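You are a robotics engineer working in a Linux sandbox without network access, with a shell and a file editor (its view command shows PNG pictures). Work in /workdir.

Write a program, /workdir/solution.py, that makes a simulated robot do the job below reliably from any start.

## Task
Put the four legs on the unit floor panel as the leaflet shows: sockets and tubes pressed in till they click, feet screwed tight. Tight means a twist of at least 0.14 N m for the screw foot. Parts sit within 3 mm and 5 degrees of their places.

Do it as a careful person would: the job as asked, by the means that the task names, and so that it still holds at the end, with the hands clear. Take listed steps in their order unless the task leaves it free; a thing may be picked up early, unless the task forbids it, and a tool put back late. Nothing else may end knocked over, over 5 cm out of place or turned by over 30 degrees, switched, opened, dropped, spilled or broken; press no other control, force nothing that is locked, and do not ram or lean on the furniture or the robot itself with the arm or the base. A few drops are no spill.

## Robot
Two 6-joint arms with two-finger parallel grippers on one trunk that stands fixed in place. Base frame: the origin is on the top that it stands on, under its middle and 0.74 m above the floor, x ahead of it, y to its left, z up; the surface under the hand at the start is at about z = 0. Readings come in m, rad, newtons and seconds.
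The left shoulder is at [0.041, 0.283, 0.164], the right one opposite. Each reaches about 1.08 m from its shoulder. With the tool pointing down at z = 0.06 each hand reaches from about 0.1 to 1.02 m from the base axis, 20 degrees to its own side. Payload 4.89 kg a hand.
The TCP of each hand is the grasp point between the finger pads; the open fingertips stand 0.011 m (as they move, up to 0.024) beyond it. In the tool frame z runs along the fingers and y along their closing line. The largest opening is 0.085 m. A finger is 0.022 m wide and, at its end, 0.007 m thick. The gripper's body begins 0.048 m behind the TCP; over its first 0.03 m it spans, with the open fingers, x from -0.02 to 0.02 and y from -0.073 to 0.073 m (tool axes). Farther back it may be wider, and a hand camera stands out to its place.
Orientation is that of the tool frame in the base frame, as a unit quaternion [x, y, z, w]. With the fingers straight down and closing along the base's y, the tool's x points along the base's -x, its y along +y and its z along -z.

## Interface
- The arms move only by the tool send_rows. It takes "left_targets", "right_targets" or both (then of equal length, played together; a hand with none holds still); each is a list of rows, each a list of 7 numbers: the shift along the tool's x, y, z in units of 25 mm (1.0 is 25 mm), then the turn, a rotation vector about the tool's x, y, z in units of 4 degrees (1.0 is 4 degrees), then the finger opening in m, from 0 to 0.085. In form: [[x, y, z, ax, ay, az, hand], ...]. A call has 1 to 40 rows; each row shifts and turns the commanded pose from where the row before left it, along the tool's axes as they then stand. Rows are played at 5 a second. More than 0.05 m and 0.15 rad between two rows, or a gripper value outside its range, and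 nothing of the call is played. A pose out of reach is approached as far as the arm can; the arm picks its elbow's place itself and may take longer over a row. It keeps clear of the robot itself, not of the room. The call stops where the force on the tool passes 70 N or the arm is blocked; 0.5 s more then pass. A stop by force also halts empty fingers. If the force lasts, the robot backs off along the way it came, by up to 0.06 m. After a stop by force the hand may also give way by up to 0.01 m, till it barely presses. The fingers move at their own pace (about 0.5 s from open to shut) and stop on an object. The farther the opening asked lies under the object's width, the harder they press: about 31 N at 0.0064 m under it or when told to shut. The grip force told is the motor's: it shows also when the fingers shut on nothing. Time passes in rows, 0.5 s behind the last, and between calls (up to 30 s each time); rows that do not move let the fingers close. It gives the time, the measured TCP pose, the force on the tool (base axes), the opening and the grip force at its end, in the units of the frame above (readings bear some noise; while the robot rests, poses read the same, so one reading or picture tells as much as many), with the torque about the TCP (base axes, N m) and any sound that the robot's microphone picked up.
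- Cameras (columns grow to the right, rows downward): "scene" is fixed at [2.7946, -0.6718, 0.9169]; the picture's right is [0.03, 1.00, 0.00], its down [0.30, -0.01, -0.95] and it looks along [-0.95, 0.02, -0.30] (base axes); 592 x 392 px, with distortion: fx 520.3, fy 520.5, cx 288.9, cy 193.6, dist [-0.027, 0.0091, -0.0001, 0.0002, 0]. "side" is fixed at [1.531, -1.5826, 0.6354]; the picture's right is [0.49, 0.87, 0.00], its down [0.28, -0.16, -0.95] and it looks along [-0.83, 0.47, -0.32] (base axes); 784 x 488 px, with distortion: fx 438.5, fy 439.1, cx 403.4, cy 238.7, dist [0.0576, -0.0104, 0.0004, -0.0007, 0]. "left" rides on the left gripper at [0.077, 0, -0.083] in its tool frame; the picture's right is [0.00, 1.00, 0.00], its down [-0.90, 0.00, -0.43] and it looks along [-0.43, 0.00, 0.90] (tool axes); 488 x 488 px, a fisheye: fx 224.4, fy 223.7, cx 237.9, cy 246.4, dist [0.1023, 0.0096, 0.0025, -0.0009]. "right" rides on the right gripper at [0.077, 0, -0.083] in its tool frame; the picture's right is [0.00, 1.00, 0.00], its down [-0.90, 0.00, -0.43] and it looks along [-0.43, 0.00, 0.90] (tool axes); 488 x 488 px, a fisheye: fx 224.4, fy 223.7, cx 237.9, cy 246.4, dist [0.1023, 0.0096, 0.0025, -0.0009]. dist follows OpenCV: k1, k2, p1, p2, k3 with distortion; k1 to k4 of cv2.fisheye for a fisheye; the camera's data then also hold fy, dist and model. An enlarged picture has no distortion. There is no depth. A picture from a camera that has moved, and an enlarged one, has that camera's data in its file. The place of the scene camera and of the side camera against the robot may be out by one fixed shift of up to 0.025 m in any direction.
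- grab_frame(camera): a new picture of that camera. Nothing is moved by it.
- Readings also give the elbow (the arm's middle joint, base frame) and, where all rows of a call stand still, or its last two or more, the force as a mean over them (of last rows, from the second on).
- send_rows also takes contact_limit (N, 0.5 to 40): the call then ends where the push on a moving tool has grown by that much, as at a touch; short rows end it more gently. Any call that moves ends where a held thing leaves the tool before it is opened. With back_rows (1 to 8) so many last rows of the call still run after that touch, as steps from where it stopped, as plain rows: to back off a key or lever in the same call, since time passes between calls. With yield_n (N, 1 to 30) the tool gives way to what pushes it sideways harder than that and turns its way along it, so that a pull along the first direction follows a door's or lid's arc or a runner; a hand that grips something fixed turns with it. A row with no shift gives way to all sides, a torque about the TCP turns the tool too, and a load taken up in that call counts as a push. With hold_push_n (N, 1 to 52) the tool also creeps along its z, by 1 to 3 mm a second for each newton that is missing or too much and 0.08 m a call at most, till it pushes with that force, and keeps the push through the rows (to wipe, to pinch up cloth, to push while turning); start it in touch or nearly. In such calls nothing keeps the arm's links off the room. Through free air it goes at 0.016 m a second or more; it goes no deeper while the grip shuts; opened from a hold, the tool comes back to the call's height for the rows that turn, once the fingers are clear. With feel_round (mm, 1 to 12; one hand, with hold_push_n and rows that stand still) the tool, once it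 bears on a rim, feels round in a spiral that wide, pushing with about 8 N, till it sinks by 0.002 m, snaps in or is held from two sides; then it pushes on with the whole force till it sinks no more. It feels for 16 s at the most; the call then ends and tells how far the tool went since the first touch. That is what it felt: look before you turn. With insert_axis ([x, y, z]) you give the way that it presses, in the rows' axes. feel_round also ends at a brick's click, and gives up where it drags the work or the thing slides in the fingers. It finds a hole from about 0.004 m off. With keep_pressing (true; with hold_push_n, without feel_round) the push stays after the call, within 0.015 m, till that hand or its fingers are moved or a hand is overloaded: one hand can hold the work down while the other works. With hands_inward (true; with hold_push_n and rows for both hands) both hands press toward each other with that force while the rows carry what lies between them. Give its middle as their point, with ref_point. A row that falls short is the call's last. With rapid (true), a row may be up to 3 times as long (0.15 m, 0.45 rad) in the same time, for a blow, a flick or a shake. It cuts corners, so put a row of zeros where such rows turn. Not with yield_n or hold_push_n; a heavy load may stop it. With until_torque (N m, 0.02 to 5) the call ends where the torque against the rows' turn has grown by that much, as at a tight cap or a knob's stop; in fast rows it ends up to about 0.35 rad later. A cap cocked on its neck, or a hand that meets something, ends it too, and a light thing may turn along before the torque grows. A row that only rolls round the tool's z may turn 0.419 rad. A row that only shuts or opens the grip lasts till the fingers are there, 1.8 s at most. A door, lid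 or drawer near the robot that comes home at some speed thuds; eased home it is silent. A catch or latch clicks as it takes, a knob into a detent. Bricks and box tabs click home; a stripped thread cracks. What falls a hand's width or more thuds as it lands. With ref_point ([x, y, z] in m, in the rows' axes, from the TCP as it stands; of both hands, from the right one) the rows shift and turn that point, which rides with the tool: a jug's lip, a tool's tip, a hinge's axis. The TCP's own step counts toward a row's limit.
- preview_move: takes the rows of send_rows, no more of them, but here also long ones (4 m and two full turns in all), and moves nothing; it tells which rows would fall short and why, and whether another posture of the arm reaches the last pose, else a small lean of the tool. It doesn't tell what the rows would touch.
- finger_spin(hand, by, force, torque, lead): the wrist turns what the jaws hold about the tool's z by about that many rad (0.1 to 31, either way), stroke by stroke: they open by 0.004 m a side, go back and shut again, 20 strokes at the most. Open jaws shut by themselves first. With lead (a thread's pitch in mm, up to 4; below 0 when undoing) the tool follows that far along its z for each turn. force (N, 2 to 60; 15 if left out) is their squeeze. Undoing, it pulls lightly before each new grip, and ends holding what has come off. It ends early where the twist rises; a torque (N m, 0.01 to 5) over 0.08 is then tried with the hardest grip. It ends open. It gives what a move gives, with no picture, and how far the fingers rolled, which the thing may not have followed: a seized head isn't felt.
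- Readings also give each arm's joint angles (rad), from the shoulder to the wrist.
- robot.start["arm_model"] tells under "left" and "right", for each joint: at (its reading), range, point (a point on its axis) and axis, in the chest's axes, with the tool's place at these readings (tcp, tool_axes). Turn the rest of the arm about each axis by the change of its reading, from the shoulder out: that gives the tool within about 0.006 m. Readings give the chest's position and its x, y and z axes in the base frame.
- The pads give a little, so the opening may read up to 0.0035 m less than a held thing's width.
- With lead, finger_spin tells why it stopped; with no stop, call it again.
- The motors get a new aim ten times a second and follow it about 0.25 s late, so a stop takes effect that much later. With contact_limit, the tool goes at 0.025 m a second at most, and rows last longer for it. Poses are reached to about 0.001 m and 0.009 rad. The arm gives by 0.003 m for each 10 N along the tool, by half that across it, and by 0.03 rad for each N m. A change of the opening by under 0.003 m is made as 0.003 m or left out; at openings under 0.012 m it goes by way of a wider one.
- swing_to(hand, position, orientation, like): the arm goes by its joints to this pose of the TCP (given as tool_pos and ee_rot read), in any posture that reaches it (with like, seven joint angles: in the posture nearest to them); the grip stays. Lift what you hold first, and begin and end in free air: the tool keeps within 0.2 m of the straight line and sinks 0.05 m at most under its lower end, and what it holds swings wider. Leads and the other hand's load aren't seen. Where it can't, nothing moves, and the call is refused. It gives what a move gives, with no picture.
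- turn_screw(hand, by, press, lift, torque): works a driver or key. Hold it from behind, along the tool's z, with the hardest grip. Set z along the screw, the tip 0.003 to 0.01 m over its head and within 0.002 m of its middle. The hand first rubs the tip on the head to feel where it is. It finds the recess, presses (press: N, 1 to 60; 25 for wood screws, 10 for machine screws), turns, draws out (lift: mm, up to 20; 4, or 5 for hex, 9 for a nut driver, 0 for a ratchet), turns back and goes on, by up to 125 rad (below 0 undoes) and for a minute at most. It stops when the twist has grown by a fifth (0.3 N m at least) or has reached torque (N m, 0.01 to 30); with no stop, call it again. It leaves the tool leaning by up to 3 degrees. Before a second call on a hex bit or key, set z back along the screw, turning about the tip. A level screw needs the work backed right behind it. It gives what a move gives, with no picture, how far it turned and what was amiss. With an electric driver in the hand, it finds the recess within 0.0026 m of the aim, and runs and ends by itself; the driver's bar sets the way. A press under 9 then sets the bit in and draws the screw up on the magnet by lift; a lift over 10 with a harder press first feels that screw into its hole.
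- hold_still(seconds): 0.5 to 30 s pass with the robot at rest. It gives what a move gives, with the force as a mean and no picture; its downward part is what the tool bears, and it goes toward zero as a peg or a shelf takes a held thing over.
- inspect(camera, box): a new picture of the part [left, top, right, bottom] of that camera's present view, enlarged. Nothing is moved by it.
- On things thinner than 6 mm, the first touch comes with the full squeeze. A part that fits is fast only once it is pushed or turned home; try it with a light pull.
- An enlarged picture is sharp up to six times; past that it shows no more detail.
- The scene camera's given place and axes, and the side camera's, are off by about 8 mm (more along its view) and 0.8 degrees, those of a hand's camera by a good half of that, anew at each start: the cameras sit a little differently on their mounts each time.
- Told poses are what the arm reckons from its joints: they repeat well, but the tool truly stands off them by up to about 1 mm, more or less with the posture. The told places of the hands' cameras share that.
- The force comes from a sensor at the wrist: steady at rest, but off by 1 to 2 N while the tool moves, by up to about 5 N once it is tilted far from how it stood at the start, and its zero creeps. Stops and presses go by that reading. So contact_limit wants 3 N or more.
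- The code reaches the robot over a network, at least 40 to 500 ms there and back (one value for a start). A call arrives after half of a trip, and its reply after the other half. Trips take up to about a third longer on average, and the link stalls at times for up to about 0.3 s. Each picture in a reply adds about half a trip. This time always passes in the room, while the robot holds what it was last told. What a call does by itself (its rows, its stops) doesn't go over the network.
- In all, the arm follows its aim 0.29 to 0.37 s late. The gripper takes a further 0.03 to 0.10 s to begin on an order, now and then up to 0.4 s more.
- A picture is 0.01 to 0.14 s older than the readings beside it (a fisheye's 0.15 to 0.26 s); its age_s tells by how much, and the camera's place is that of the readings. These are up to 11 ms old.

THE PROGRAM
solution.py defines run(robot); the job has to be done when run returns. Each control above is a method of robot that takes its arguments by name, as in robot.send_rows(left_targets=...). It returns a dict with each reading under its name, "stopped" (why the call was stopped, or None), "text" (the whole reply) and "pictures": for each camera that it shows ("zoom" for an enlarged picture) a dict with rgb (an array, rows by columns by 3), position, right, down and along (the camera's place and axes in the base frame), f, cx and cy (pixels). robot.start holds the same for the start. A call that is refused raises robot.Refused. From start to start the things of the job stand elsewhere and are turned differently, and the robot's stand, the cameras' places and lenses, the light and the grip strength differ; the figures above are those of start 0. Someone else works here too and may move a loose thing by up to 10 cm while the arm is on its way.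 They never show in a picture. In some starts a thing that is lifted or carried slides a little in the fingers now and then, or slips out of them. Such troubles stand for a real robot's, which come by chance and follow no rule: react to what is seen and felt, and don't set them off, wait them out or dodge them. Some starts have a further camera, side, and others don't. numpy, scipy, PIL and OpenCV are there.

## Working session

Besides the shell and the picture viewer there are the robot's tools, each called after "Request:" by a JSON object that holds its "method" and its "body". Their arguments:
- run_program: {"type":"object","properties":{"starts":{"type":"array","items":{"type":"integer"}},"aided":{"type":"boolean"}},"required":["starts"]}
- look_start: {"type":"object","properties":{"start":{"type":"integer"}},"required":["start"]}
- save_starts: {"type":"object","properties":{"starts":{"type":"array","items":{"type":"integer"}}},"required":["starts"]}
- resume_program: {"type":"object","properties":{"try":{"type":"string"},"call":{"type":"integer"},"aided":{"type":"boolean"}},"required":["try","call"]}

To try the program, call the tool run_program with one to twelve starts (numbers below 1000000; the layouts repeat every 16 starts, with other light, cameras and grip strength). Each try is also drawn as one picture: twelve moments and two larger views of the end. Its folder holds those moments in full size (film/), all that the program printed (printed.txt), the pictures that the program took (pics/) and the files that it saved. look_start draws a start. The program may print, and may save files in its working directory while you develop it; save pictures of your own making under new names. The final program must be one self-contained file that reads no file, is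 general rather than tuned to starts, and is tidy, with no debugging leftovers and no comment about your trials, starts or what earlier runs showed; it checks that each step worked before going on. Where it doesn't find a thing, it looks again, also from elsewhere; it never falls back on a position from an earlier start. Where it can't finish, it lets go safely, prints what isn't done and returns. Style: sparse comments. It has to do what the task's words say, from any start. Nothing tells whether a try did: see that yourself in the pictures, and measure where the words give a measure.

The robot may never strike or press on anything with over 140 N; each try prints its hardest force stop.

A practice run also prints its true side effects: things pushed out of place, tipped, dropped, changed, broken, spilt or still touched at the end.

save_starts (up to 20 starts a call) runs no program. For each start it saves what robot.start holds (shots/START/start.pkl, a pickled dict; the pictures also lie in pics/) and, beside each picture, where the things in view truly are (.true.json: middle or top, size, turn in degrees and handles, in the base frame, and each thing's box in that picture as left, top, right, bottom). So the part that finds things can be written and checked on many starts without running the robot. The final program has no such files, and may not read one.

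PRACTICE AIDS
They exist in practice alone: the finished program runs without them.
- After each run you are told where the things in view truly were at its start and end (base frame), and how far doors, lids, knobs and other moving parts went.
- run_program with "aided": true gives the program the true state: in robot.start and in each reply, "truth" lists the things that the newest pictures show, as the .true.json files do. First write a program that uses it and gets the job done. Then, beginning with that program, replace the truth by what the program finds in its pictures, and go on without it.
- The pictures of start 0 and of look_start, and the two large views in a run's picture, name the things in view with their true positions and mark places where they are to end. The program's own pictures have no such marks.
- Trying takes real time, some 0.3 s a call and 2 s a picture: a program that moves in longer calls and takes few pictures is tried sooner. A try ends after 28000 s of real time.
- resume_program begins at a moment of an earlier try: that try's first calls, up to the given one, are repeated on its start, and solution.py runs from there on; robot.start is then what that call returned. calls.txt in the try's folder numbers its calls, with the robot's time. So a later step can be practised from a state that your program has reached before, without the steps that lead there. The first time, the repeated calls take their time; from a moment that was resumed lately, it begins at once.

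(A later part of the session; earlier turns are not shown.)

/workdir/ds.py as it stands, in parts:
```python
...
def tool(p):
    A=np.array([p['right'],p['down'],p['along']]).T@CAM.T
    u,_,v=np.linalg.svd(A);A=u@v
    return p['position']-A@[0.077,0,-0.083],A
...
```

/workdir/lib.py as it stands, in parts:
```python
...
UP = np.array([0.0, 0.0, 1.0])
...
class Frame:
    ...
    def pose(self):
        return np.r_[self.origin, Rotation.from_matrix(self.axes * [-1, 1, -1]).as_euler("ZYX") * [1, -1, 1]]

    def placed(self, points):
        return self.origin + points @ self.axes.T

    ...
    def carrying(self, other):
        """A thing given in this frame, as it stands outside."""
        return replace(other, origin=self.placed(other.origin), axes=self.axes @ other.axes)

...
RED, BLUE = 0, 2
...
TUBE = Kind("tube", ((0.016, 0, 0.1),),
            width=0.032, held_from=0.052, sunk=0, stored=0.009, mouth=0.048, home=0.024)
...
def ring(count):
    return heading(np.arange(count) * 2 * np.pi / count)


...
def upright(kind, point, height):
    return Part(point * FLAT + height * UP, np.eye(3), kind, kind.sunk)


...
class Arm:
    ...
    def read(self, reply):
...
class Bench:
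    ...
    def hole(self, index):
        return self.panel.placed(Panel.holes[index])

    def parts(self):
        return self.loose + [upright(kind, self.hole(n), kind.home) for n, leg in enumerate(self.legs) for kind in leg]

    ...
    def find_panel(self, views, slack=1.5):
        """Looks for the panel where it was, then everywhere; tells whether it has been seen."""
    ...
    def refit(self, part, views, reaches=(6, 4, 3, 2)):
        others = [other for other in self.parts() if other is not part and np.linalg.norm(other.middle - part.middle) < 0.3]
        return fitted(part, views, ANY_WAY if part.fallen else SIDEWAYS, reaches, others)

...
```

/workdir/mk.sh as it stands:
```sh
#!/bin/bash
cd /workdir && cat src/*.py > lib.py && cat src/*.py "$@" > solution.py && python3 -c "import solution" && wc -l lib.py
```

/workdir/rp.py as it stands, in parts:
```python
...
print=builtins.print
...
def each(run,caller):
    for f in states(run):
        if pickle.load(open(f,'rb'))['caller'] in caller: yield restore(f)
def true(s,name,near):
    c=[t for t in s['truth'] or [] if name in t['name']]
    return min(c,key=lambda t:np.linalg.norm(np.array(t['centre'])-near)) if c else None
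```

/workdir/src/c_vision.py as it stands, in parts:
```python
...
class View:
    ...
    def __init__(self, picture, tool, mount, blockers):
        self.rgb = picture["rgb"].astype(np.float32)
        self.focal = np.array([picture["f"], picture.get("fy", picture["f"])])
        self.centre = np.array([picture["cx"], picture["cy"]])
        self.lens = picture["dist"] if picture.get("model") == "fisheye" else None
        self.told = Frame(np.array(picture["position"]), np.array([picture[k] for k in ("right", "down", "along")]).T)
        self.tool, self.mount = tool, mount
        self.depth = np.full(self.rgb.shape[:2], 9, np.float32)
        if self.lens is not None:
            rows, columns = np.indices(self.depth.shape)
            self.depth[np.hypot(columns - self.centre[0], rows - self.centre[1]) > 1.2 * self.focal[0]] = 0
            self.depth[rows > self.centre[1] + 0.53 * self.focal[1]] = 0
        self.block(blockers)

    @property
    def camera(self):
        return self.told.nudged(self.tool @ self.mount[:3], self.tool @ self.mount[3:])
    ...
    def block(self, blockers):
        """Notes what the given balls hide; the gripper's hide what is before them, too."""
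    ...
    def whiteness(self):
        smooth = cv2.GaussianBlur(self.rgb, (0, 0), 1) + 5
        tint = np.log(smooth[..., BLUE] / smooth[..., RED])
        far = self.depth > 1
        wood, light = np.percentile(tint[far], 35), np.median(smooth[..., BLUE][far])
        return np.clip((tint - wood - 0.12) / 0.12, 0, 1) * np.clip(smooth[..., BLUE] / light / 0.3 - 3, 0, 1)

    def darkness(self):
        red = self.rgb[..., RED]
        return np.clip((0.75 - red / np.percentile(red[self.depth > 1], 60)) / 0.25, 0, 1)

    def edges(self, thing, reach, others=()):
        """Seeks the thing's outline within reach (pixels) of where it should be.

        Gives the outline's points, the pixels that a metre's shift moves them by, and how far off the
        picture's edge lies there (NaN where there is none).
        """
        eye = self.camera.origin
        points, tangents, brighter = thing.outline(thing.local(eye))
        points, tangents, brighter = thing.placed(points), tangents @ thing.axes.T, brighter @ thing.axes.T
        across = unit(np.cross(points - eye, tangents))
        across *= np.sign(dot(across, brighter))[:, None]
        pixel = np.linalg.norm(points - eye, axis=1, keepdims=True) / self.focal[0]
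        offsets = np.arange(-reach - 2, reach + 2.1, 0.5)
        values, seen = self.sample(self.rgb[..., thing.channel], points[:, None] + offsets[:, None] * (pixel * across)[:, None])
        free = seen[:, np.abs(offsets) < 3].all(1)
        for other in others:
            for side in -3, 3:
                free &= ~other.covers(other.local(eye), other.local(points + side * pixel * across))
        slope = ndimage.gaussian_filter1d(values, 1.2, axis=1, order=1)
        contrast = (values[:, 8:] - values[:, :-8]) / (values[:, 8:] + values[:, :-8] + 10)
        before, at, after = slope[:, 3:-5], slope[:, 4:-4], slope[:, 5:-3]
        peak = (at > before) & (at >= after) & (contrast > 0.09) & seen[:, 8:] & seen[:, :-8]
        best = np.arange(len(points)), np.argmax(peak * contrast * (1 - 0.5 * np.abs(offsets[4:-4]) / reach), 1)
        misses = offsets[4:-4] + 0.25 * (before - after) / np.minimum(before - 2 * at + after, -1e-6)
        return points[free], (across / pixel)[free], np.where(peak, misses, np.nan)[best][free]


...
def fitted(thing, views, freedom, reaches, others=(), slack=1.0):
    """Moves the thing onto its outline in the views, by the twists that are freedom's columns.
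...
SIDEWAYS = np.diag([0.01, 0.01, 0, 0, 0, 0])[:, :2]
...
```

View /workdir/v/m1.jpg

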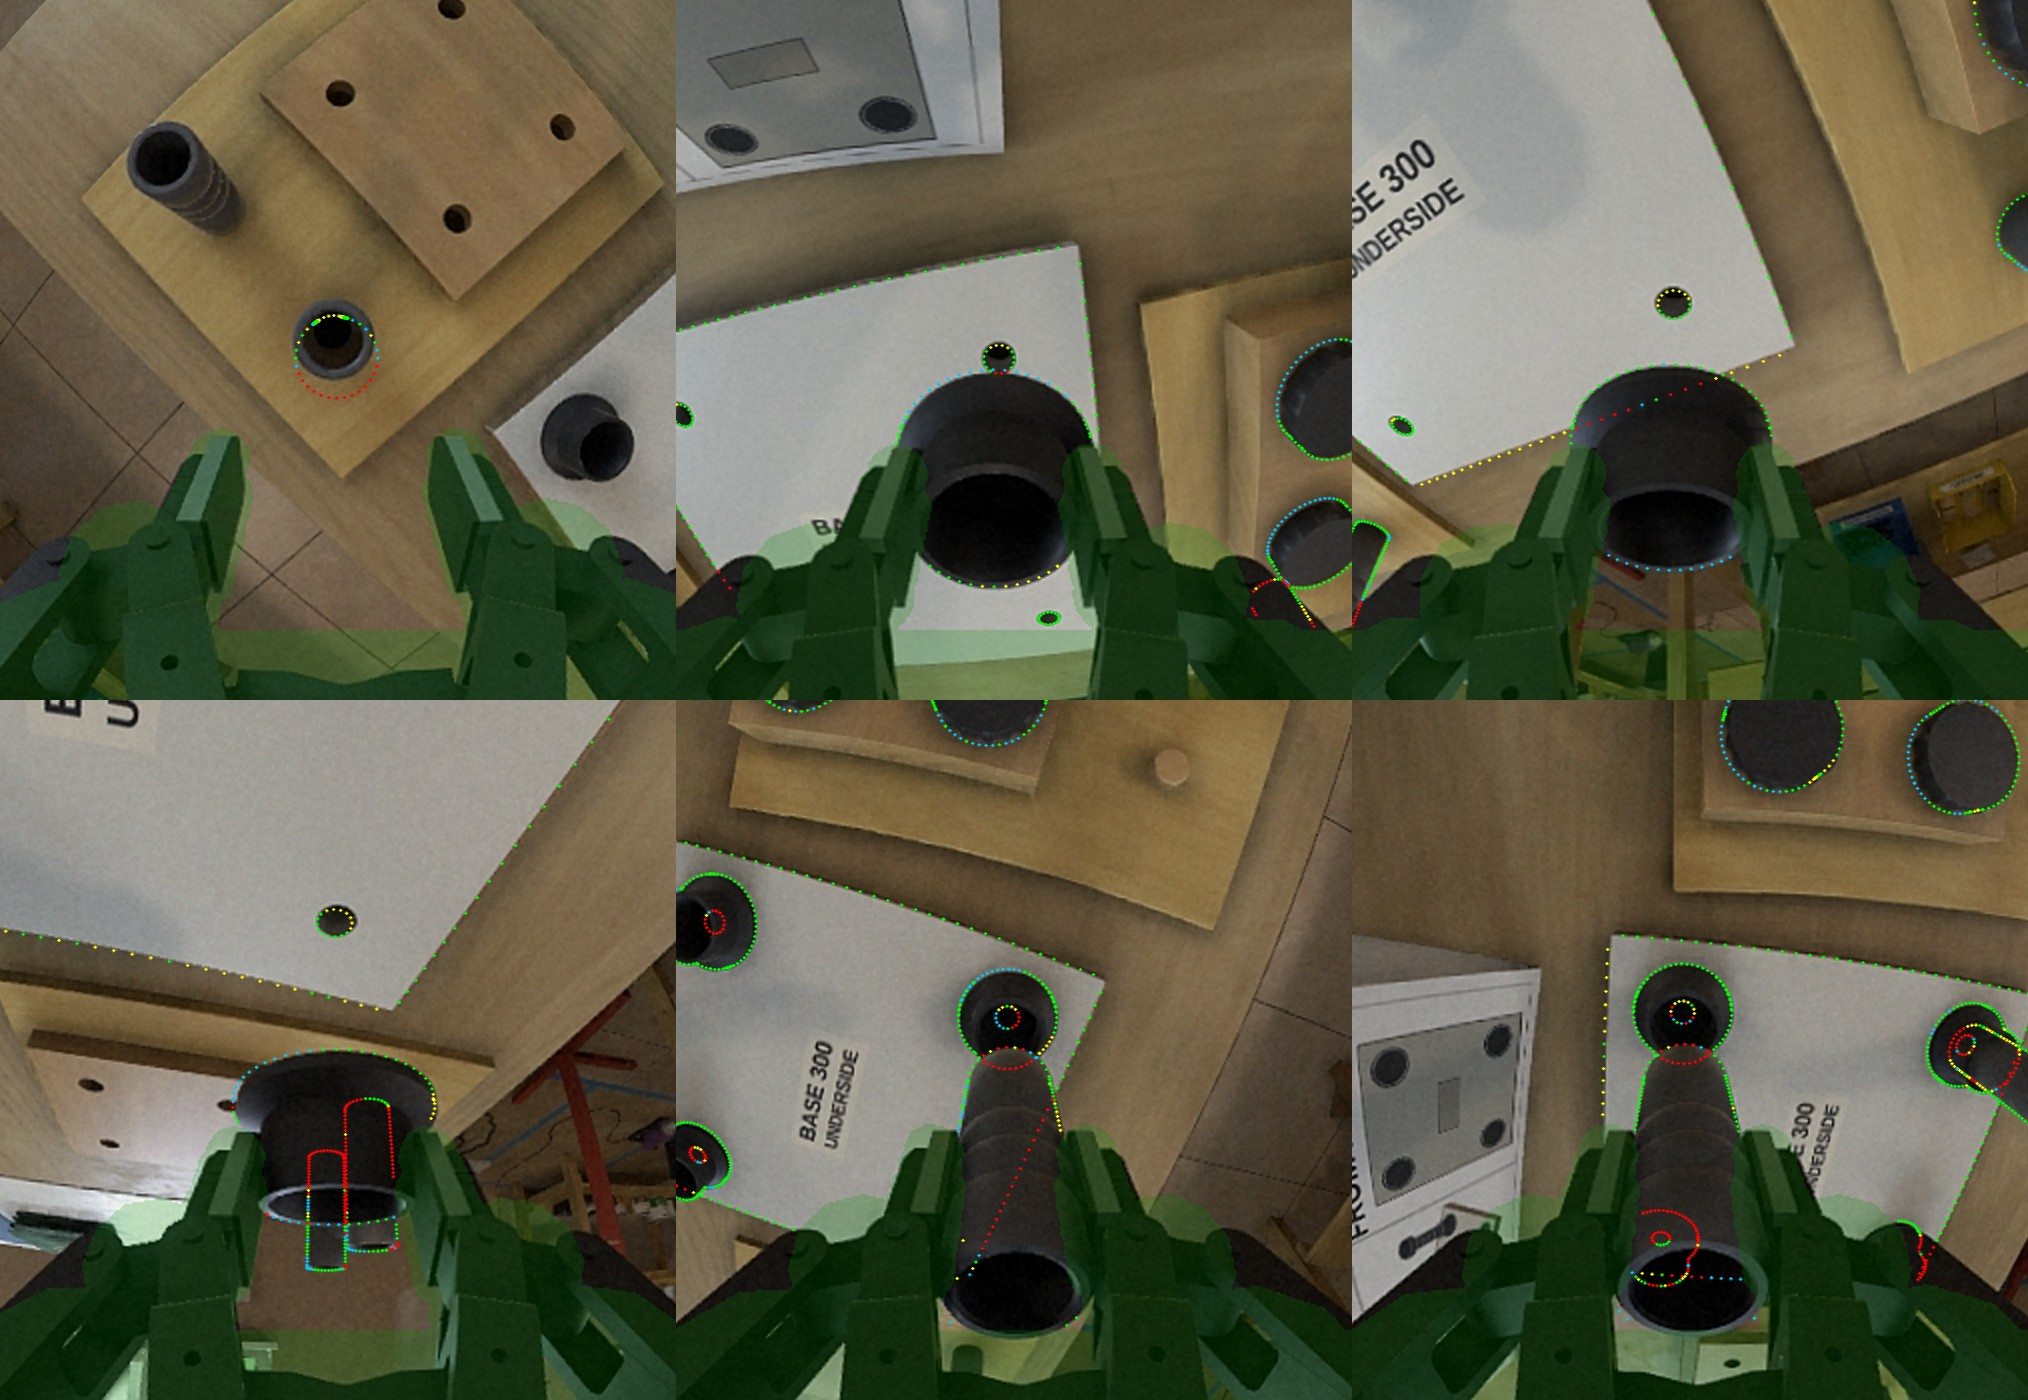

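```bash
cd /workdir && python3 - <<'EOF'
s=open('src/c_vision.py').read()
s=s.replace("""        contrast = (values[:, 8:] - values[:, :-8]) / (values[:, 8:] + values[:, :-8] + 10)
""","""        lit = np.maximum(values, 0.38 * self.light[thing.channel])
        contrast = (lit[:, 8:] - lit[:, :-8]) / (lit[:, 8:] + lit[:, :-8])
""")
s=s.replace("""        self.block(blockers)

""","""        self.block(blockers)
        self.light = np.median(self.rgb[self.depth > 1], 0)

""")
s=s.replace("""        far = self.depth > 1
        wood, light = np.percentile(tint[far], 35), np.median(smooth[..., BLUE][far])
        return np.clip((tint - wood - 0.12) / 0.12, 0, 1) * np.clip(smooth[..., BLUE] / light / 0.3 - 3, 0, 1)
""","""        wood = np.percentile(tint[self.depth > 1], 30)
        return np.clip((tint - wood) / 0.12 - 1, 0, 1) * np.clip(smooth[..., BLUE] / min(self.light[BLUE], 110) / 0.3 - 3, 0, 1)
""")
s=s.replace("""        red = self.rgb[..., RED]
        return np.clip((0.75 - red / np.percentile(red[self.depth > 1], 60)) / 0.25, 0, 1)
""","""        return np.clip((0.78 - self.rgb[..., RED] / self.light[RED]) / 0.25, 0, 1)
""")
open('src/c_vision.py','w').write(s)
EOF
./mk.sh dbg.py
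cat > tv8.py <<'EOF'
from rp import *
import sys
def freedom(arm,sx,sz,st):
    A=arm.tool.axes;held=arm.tool.carrying(arm.held);pad=arm.tool.placed(0.012*UP)
    return np.array([np.r_[sx*A[:,0],0,0,0],np.r_[sz*A[:,2],0,0,0],st*np.r_[np.cross(A[:,1],held.origin-pad),A[:,1]],np.r_[0.0005*A[:,1],0,0,0]]).T
for run in sys.argv[1:]:
  for J,arm,v,s in each(run,['pick']):
    p=min(J.loose,key=lambda p:np.linalg.norm(p.middle-J.focus));t=true(s,p.kind.name,p.middle)
    r=[J.refit(p,[v],re) for re in((10,7,5,3,2),(4,3,2))]
    print('pick',p.kind.name,[((f.middle-t['centre'])[:2]*1000,round(float(sh),2)) for f,sh in r])
  for J,arm,v,s in each(run,['aim']):
    held=arm.tool.carrying(arm.held);k=held.kind
    h=int(np.argmin([np.linalg.norm(J.hole(i)-J.focus) for i in range(4)]))
    J.find_panel([v]);oth=J.parts()
    f,sh=fitted(held,[v],freedom(arm,.002,.002,.03),(5,3,2),[o for o in oth])
    A=arm.tool.axes
    out=f"{k.name:6} {arm.hand[0]} lean {np.degrees(arm.tool.pose[4]):3.0f} tip shift(tool) {(f.origin-held.origin)@A*1000} tilt {np.degrees((f.axes[:,2]-held.axes[:,2])@A[:,0]):.1f} share {sh:.2f}"
    if J.legs[h]:
        kk=J.legs[h][0];b=upright(kk,J.hole(h),kk.home)
        g,sh=fitted(b,[v],SIDEWAYS/5,(3,2,2),[o for o in oth if np.linalg.norm(o.middle-b.middle)>.001]+[held])
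        out+=f" | socket {(g.origin-b.origin)@A*1000} {sh:.2f}"
        if len(J.legs[h])>1:
            kk=TUBE;b=upright(kk,J.hole(h),kk.home)
            g,sh=fitted(b,[v],SIDEWAYS/5,(3,2,2),[o for o in oth if np.linalg.norm(o.middle-b.middle)>.001]+[held])
            out+=f" | tube {(g.origin-b.origin)@A*1000} {sh:.2f}"
    else:
        class Hole(Frame):
            channel=BLUE
            def outline(s,eye): o=ring(32);return 0.0065*o,np.cross(UP,o),o
        b=Hole(J.hole(h),np.eye(3));g,sh=fitted(b,[v],SIDEWAYS/5,(3,2,2),[held]);m=v.edges(g,2,[held])[2]
        out+=f" | hole {(g.origin-b.origin)@A*1000} {sh:.2f} rad {np.nanmean(m):.2f}"
    print(out)
EOF
python3 tv8.py 016_start45 016_start17
```

```text
1132 lib.py
pick socket [(array([ 0.27, -0.11]), 1.0), (array([ 0.27, -0.11]), 1.0)]
pick socket [(array([0.03, 0.19]), 1.0), (array([0.03, 0.19]), 1.0)]
pick socket [(array([0.4, 0.4]), 1.0), (array([0.4, 0.4]), 1.0)]
pick socket [(array([0.26, 0.67]), 1.0), (array([0.26, 0.67]), 1.0)]
pick tube [(array([ 1.49, -1.37]), 0.81), (array([ 1.5 , -1.37]), 0.81)]
pick tube [(array([ 0.77, -0.42]), 0.81), (array([ 0.76, -0.41]), 0.82)]
pick tube [(array([ 1.44, -1.83]), 0.82), (array([ 1.44, -1.83]), 0.82)]
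pick tube [(array([ 1.91, -0.89]), 0.81), (array([ 1.93, -0.88]), 0.8)]
pick foot [(array([-0.98, -1.29]), 0.65), (array([-1.01, -1.28]), 0.67)]
socket r lean  -1 tip shift(tool) [-0.17  0.13  0.07] tilt 0.1 share 0.80 | hole [0.55 0.12 0.  ] 0.81 rad 0.47
socket r lean   0 tip shift(tool) [-0.32  0.43 -0.17] tilt -0.1 share 0.79 | hole [ 1.79 -0.33 -0.01] 0.68 rad 0.72
socket r lean   0 tip shift(tool) [-0.18  0.45 -0.15] tilt -0.2 share 0.83 | hole [ 1.87 -0.01 -0.01] 0.65 rad 0.73
socket r lean  -0 tip shift(tool) [-0.43  0.24  0.27] tilt -0.2 share 0.82 | hole [0.62 0.01 0.  ] 0.74 rad 0.60
socket r lean   0 tip shift(tool) [-0.56  0.18 -0.37] tilt -0.1 share 0.91 | hole [ 1.99  0.28 -0.01] 0.68 rad 0.75
socket r lean   0 tip shift(tool) [-0.68 -0.28 -0.17] tilt 0.0 share 0.93 | hole [ 2.05  0.27 -0.01] 0.64 rad 0.79
tube   l lean   0 tip shift(tool) [ 0.23 -1.04  0.51] tilt 0.2 share 0.82 | socket [-0.55  0.32  0.  ] 0.89
tube   l lean   0 tip shift(tool) [ 0.16 -1.08  0.41] tilt 0.1 share 0.76 | socket [-0.62  0.27  0.  ] 0.92
tube   l lean   0 tip shift(tool) [-0.94 -0.88  0.96] tilt 0.3 share 0.97 | socket [ 0.08 -0.92  0.  ] 0.92
tube   l lean   0 tip shift(tool) [-0.56 -0.89  0.46] tilt 0.4 share 0.77 | socket [-0.25 -0.4  -0.  ] 0.94
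tube   l lean  -0 tip shift(tool) [-0.87 -0.78  0.57] tilt 0.2 share 1.00 | socket [-0.46 -0.57  0.  ] 0.94
foot   l lean   0 tip shift(tool) [-5.37 -0.81  3.59] tilt 0.0 share 0.79 | socket [-0.58  0.45 -0.  ] 1.00 | tube [-0.04  0.19 -0.  ] 0.60
foot   l lean   0 tip shift(tool) [-5.78 -0.64  3.37] tilt 0.2 share 0.77 | socket [-0.68  0.33 -0.  ] 1.00 | tube [-1.23  0.19 -0.  ] 0.66
pick socket [(array([-1.47,  0.02]), 0.99), (array([-1.48,  0.02]), 0.99)]
pick socket [(array([-0.58, -0.65]), 0.97), (array([-0.58, -0.65]), 0.97)]
pick socket [(array([-0.74, -0.62]), 0.99), (array([-0.74, -0.62]), 0.99)]
pick socket [(array([-0.76,  0.92]), 0.9), (array([-0.76,  0.92]), 0.9)]
pick tube [(array([-0.27,  0.82]), 0.95), (array([-0.27,  0.82]), 0.95)]
pick tube [(array([0.26, 0.61]), 0.93), (array([0.26, 0.61]), 0.92)]
pick tube [(array([-0.13,  0.65]), 1.0), (array([-0.14,  0.64]), 1.0)]
pick tube [(array([-0.01,  0.33]), 0.97), (array([-0.55,  5.18]), 0.31)]
socket r lean   0 tip shift(tool) [-0.45  0.15 -0.01] tilt -0.4 share 0.96 | hole [ 2.15 -0.18 -0.  ] 0.62 rad 0.80
socket r lean  -0 tip shift(tool) [-0.74  0.27 -0.05] tilt -0.2 share 1.00 | hole [ 2.02 -0.07  0.02] 0.60 rad 0.82
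socket r lean  15 tip shift(tool) [0.21 0.04 0.91] tilt -1.9 share 0.84 | hole [ 0.61  0.01 -0.17] 0.44 rad 0.93
socket r lean  15 tip shift(tool) [-0.12 -0.31 -0.43] tilt -0.3 share 1.00 | hole [ 0.12  0.93 -0.04] 0.47 rad 0.82
socket l lean  35 tip shift(tool) [-0.23  0.84  0.66] tilt -0.7 share 0.87 | hole [-0.29 -0.65  0.2 ] 0.47 rad 0.74
tube   l lean  -0 tip shift(tool) [-0.29  0.64  0.32] tilt 0.7 share 0.97 | socket [-0.47  0.01 -0.  ] 1.00
tube   l lean   0 tip shift(tool) [0.08 0.4  0.35] tilt 0.7 share 0.98 | socket [-0.31 -0.65  0.  ] 1.00
```

```bash
cd /workdir; ls; wc -l src/*; cat mk.sh; cat dbg.py
```

```text
dbg.py
ds.py
e1.py
e2.py
e3.py
e4.py
e5.py
e6.py
e7.py
e8.py
kin.py
lay.pkl
lay.py
lib.py
mk.sh
mont.py
mounts.pkl
pics
rp.py
runs
shots
solution.py
src
start0
t1.py
t2.py
t3.py
t4.py
t5.py
t6.py
t7.py
tl.py
tp1.py
tv1.py
tv2.py
tv3.py
tv4.py
tv5.py
tv6.py
tv7.py
tv8.py
v
xlib.py
  165 src/a_geometry.py
  149 src/b_things.py
  168 src/c_vision.py
  118 src/d_arm.py
   47 src/e_route.py
  200 src/f_bench.py
   87 src/g_plan.py
  198 src/h_job.py
 1132 total
#!/bin/bash
cd /workdir && cat src/*.py > lib.py && cat src/*.py "$@" > solution.py && python3 -c "import solution" && wc -l lib.py


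# ======== development wrapper (not part of the final program)
import pickle,time,traceback,builtins
np.set_printoptions(suppress=True,precision=4,linewidth=200)
class _R:
    def __init__(s,r): s.r=r;s.start=r.start;s.Refused=r.Refused;s.n=0;s.t=0;s.truth=None;s.last=r.start
    def __getattr__(s,name):
        def call(**k):
            o=getattr(s.r,name)(**k);s.n+=1;s.t=o.get('time_s',s.t)
            if name=='grab_frame': s.truth=o.get('truth')
            if 'left_tool_pos' in o: s.last=o
            opts={a:b for a,b in k.items() if 'targets' not in a and a!='insert_axis'}
            if name=='send_rows' and (opts or o['stopped'] or 'heard' in o['text']):
                h='left' if 'left_targets' in k else 'right'
                hd=[l for l in o['text'].splitlines() if 'heard' in l or 'since the first' in l]
                _log(f"   {h[0]} {opts} p={np.array(o[h+'_tool_pos'])} F={np.round(o[h+'_force'],1)} Tz={o[h+'_ft_torque'][2]} w={o[h+'_gripper_width']} {(o['stopped'] or '')[:40]} {hd or ''}")
            return o
        return call
_rob=None;_job=None
def _log(*a): builtins.print(f'[{_rob.n} {_rob.t:.0f}s]',*a)
def print(*a): _log('>>',*a)
def _wrap(cls,name,fmt):
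    f=getattr(cls,name)
    def g(self,*a,**k):
        r=f(self,*a,**k)
        try: m=fmt(self,r,*a,**k)
        except Exception as e: m='fmt '+repr(e)
        if m: _log(name,m)
        return r
    setattr(cls,name,g)
def _pre(cls,name,fmt):
    f=getattr(cls,name)
    def g(self,*a,**k):
        m=fmt(self,*a,**k)
        if m: _log(name,m)
        return f(self,*a,**k)
    setattr(cls,name,g)
def _state(job):
    return dict(panel=job.panel and (job.panel.origin,job.panel.axes),stands=[(s.origin,s.axes) for s in job.stands],
        loose=[(p.origin,p.axes,p.kind.name,p.sunk,p.fallen) for p in job.loose],legs=[len(l) for l in job.legs],
        arms=[dict(mount=a.mount.copy(),held=a.held and (a.held.origin,a.held.axes,a.held.kind.name),opening=a.opening,joints=a.joints,width=a.width,tool=(a.tool.origin,a.tool.axes)) for a in job.arms],
        tight=set(getattr(job,'tight',())),truth=_rob.truth,n=_rob.n,extra={k:v for k,v in vars(job).items() if k in('focus',)})
def _saved(job,r,arm):
    s=_state(job);s['hand']=arm.hand;s['caller']=traceback.extract_stack()[-3].name
    pickle.dump(s,open(f'state_{_rob.n:04d}.pkl','wb'))
def _yaw(t): return round(float(np.degrees(np.arctan2(t.axes[1,0],t.axes[0,0]))),1)
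_wrap(Bench,'look',_saved)
_wrap(Bench,'calibrate',lambda s,r,arm,v:f'{arm.hand} {arm.mount*1000} views {len(r)}')
_wrap(Bench,'find_stands',lambda s,r,*a,**k:[(x.origin[:2],_yaw(x)) for x in s.stands])
_wrap(Bench,'find_parts',lambda s,r,*a,**k:f'missing {[s.missing(k) for k in KINDS]} '+str([(p.kind.name,p.middle,p.axes[:,2]) for p in s.loose if p.fallen]))
_pre(Job,'pick',lambda s,p:f'{p.part.kind.name} {p.part.middle} {p.arm.hand} spin {np.degrees(p.spin):.0f} lean {np.degrees(p.lean):.0f} hole {p.hole} cost {p.cost:.2f}')
_pre(Job,'screw',lambda s,h:f'hole {h}')
_pre(Bench,'survey',lambda s,p,**k:f'{p}')
_run=run
def run(robot):
    global _rob
    _rob=_R(robot)
    try: _run(_rob)
    except Exception: builtins.print(traceback.format_exc())
    _log('end')
```

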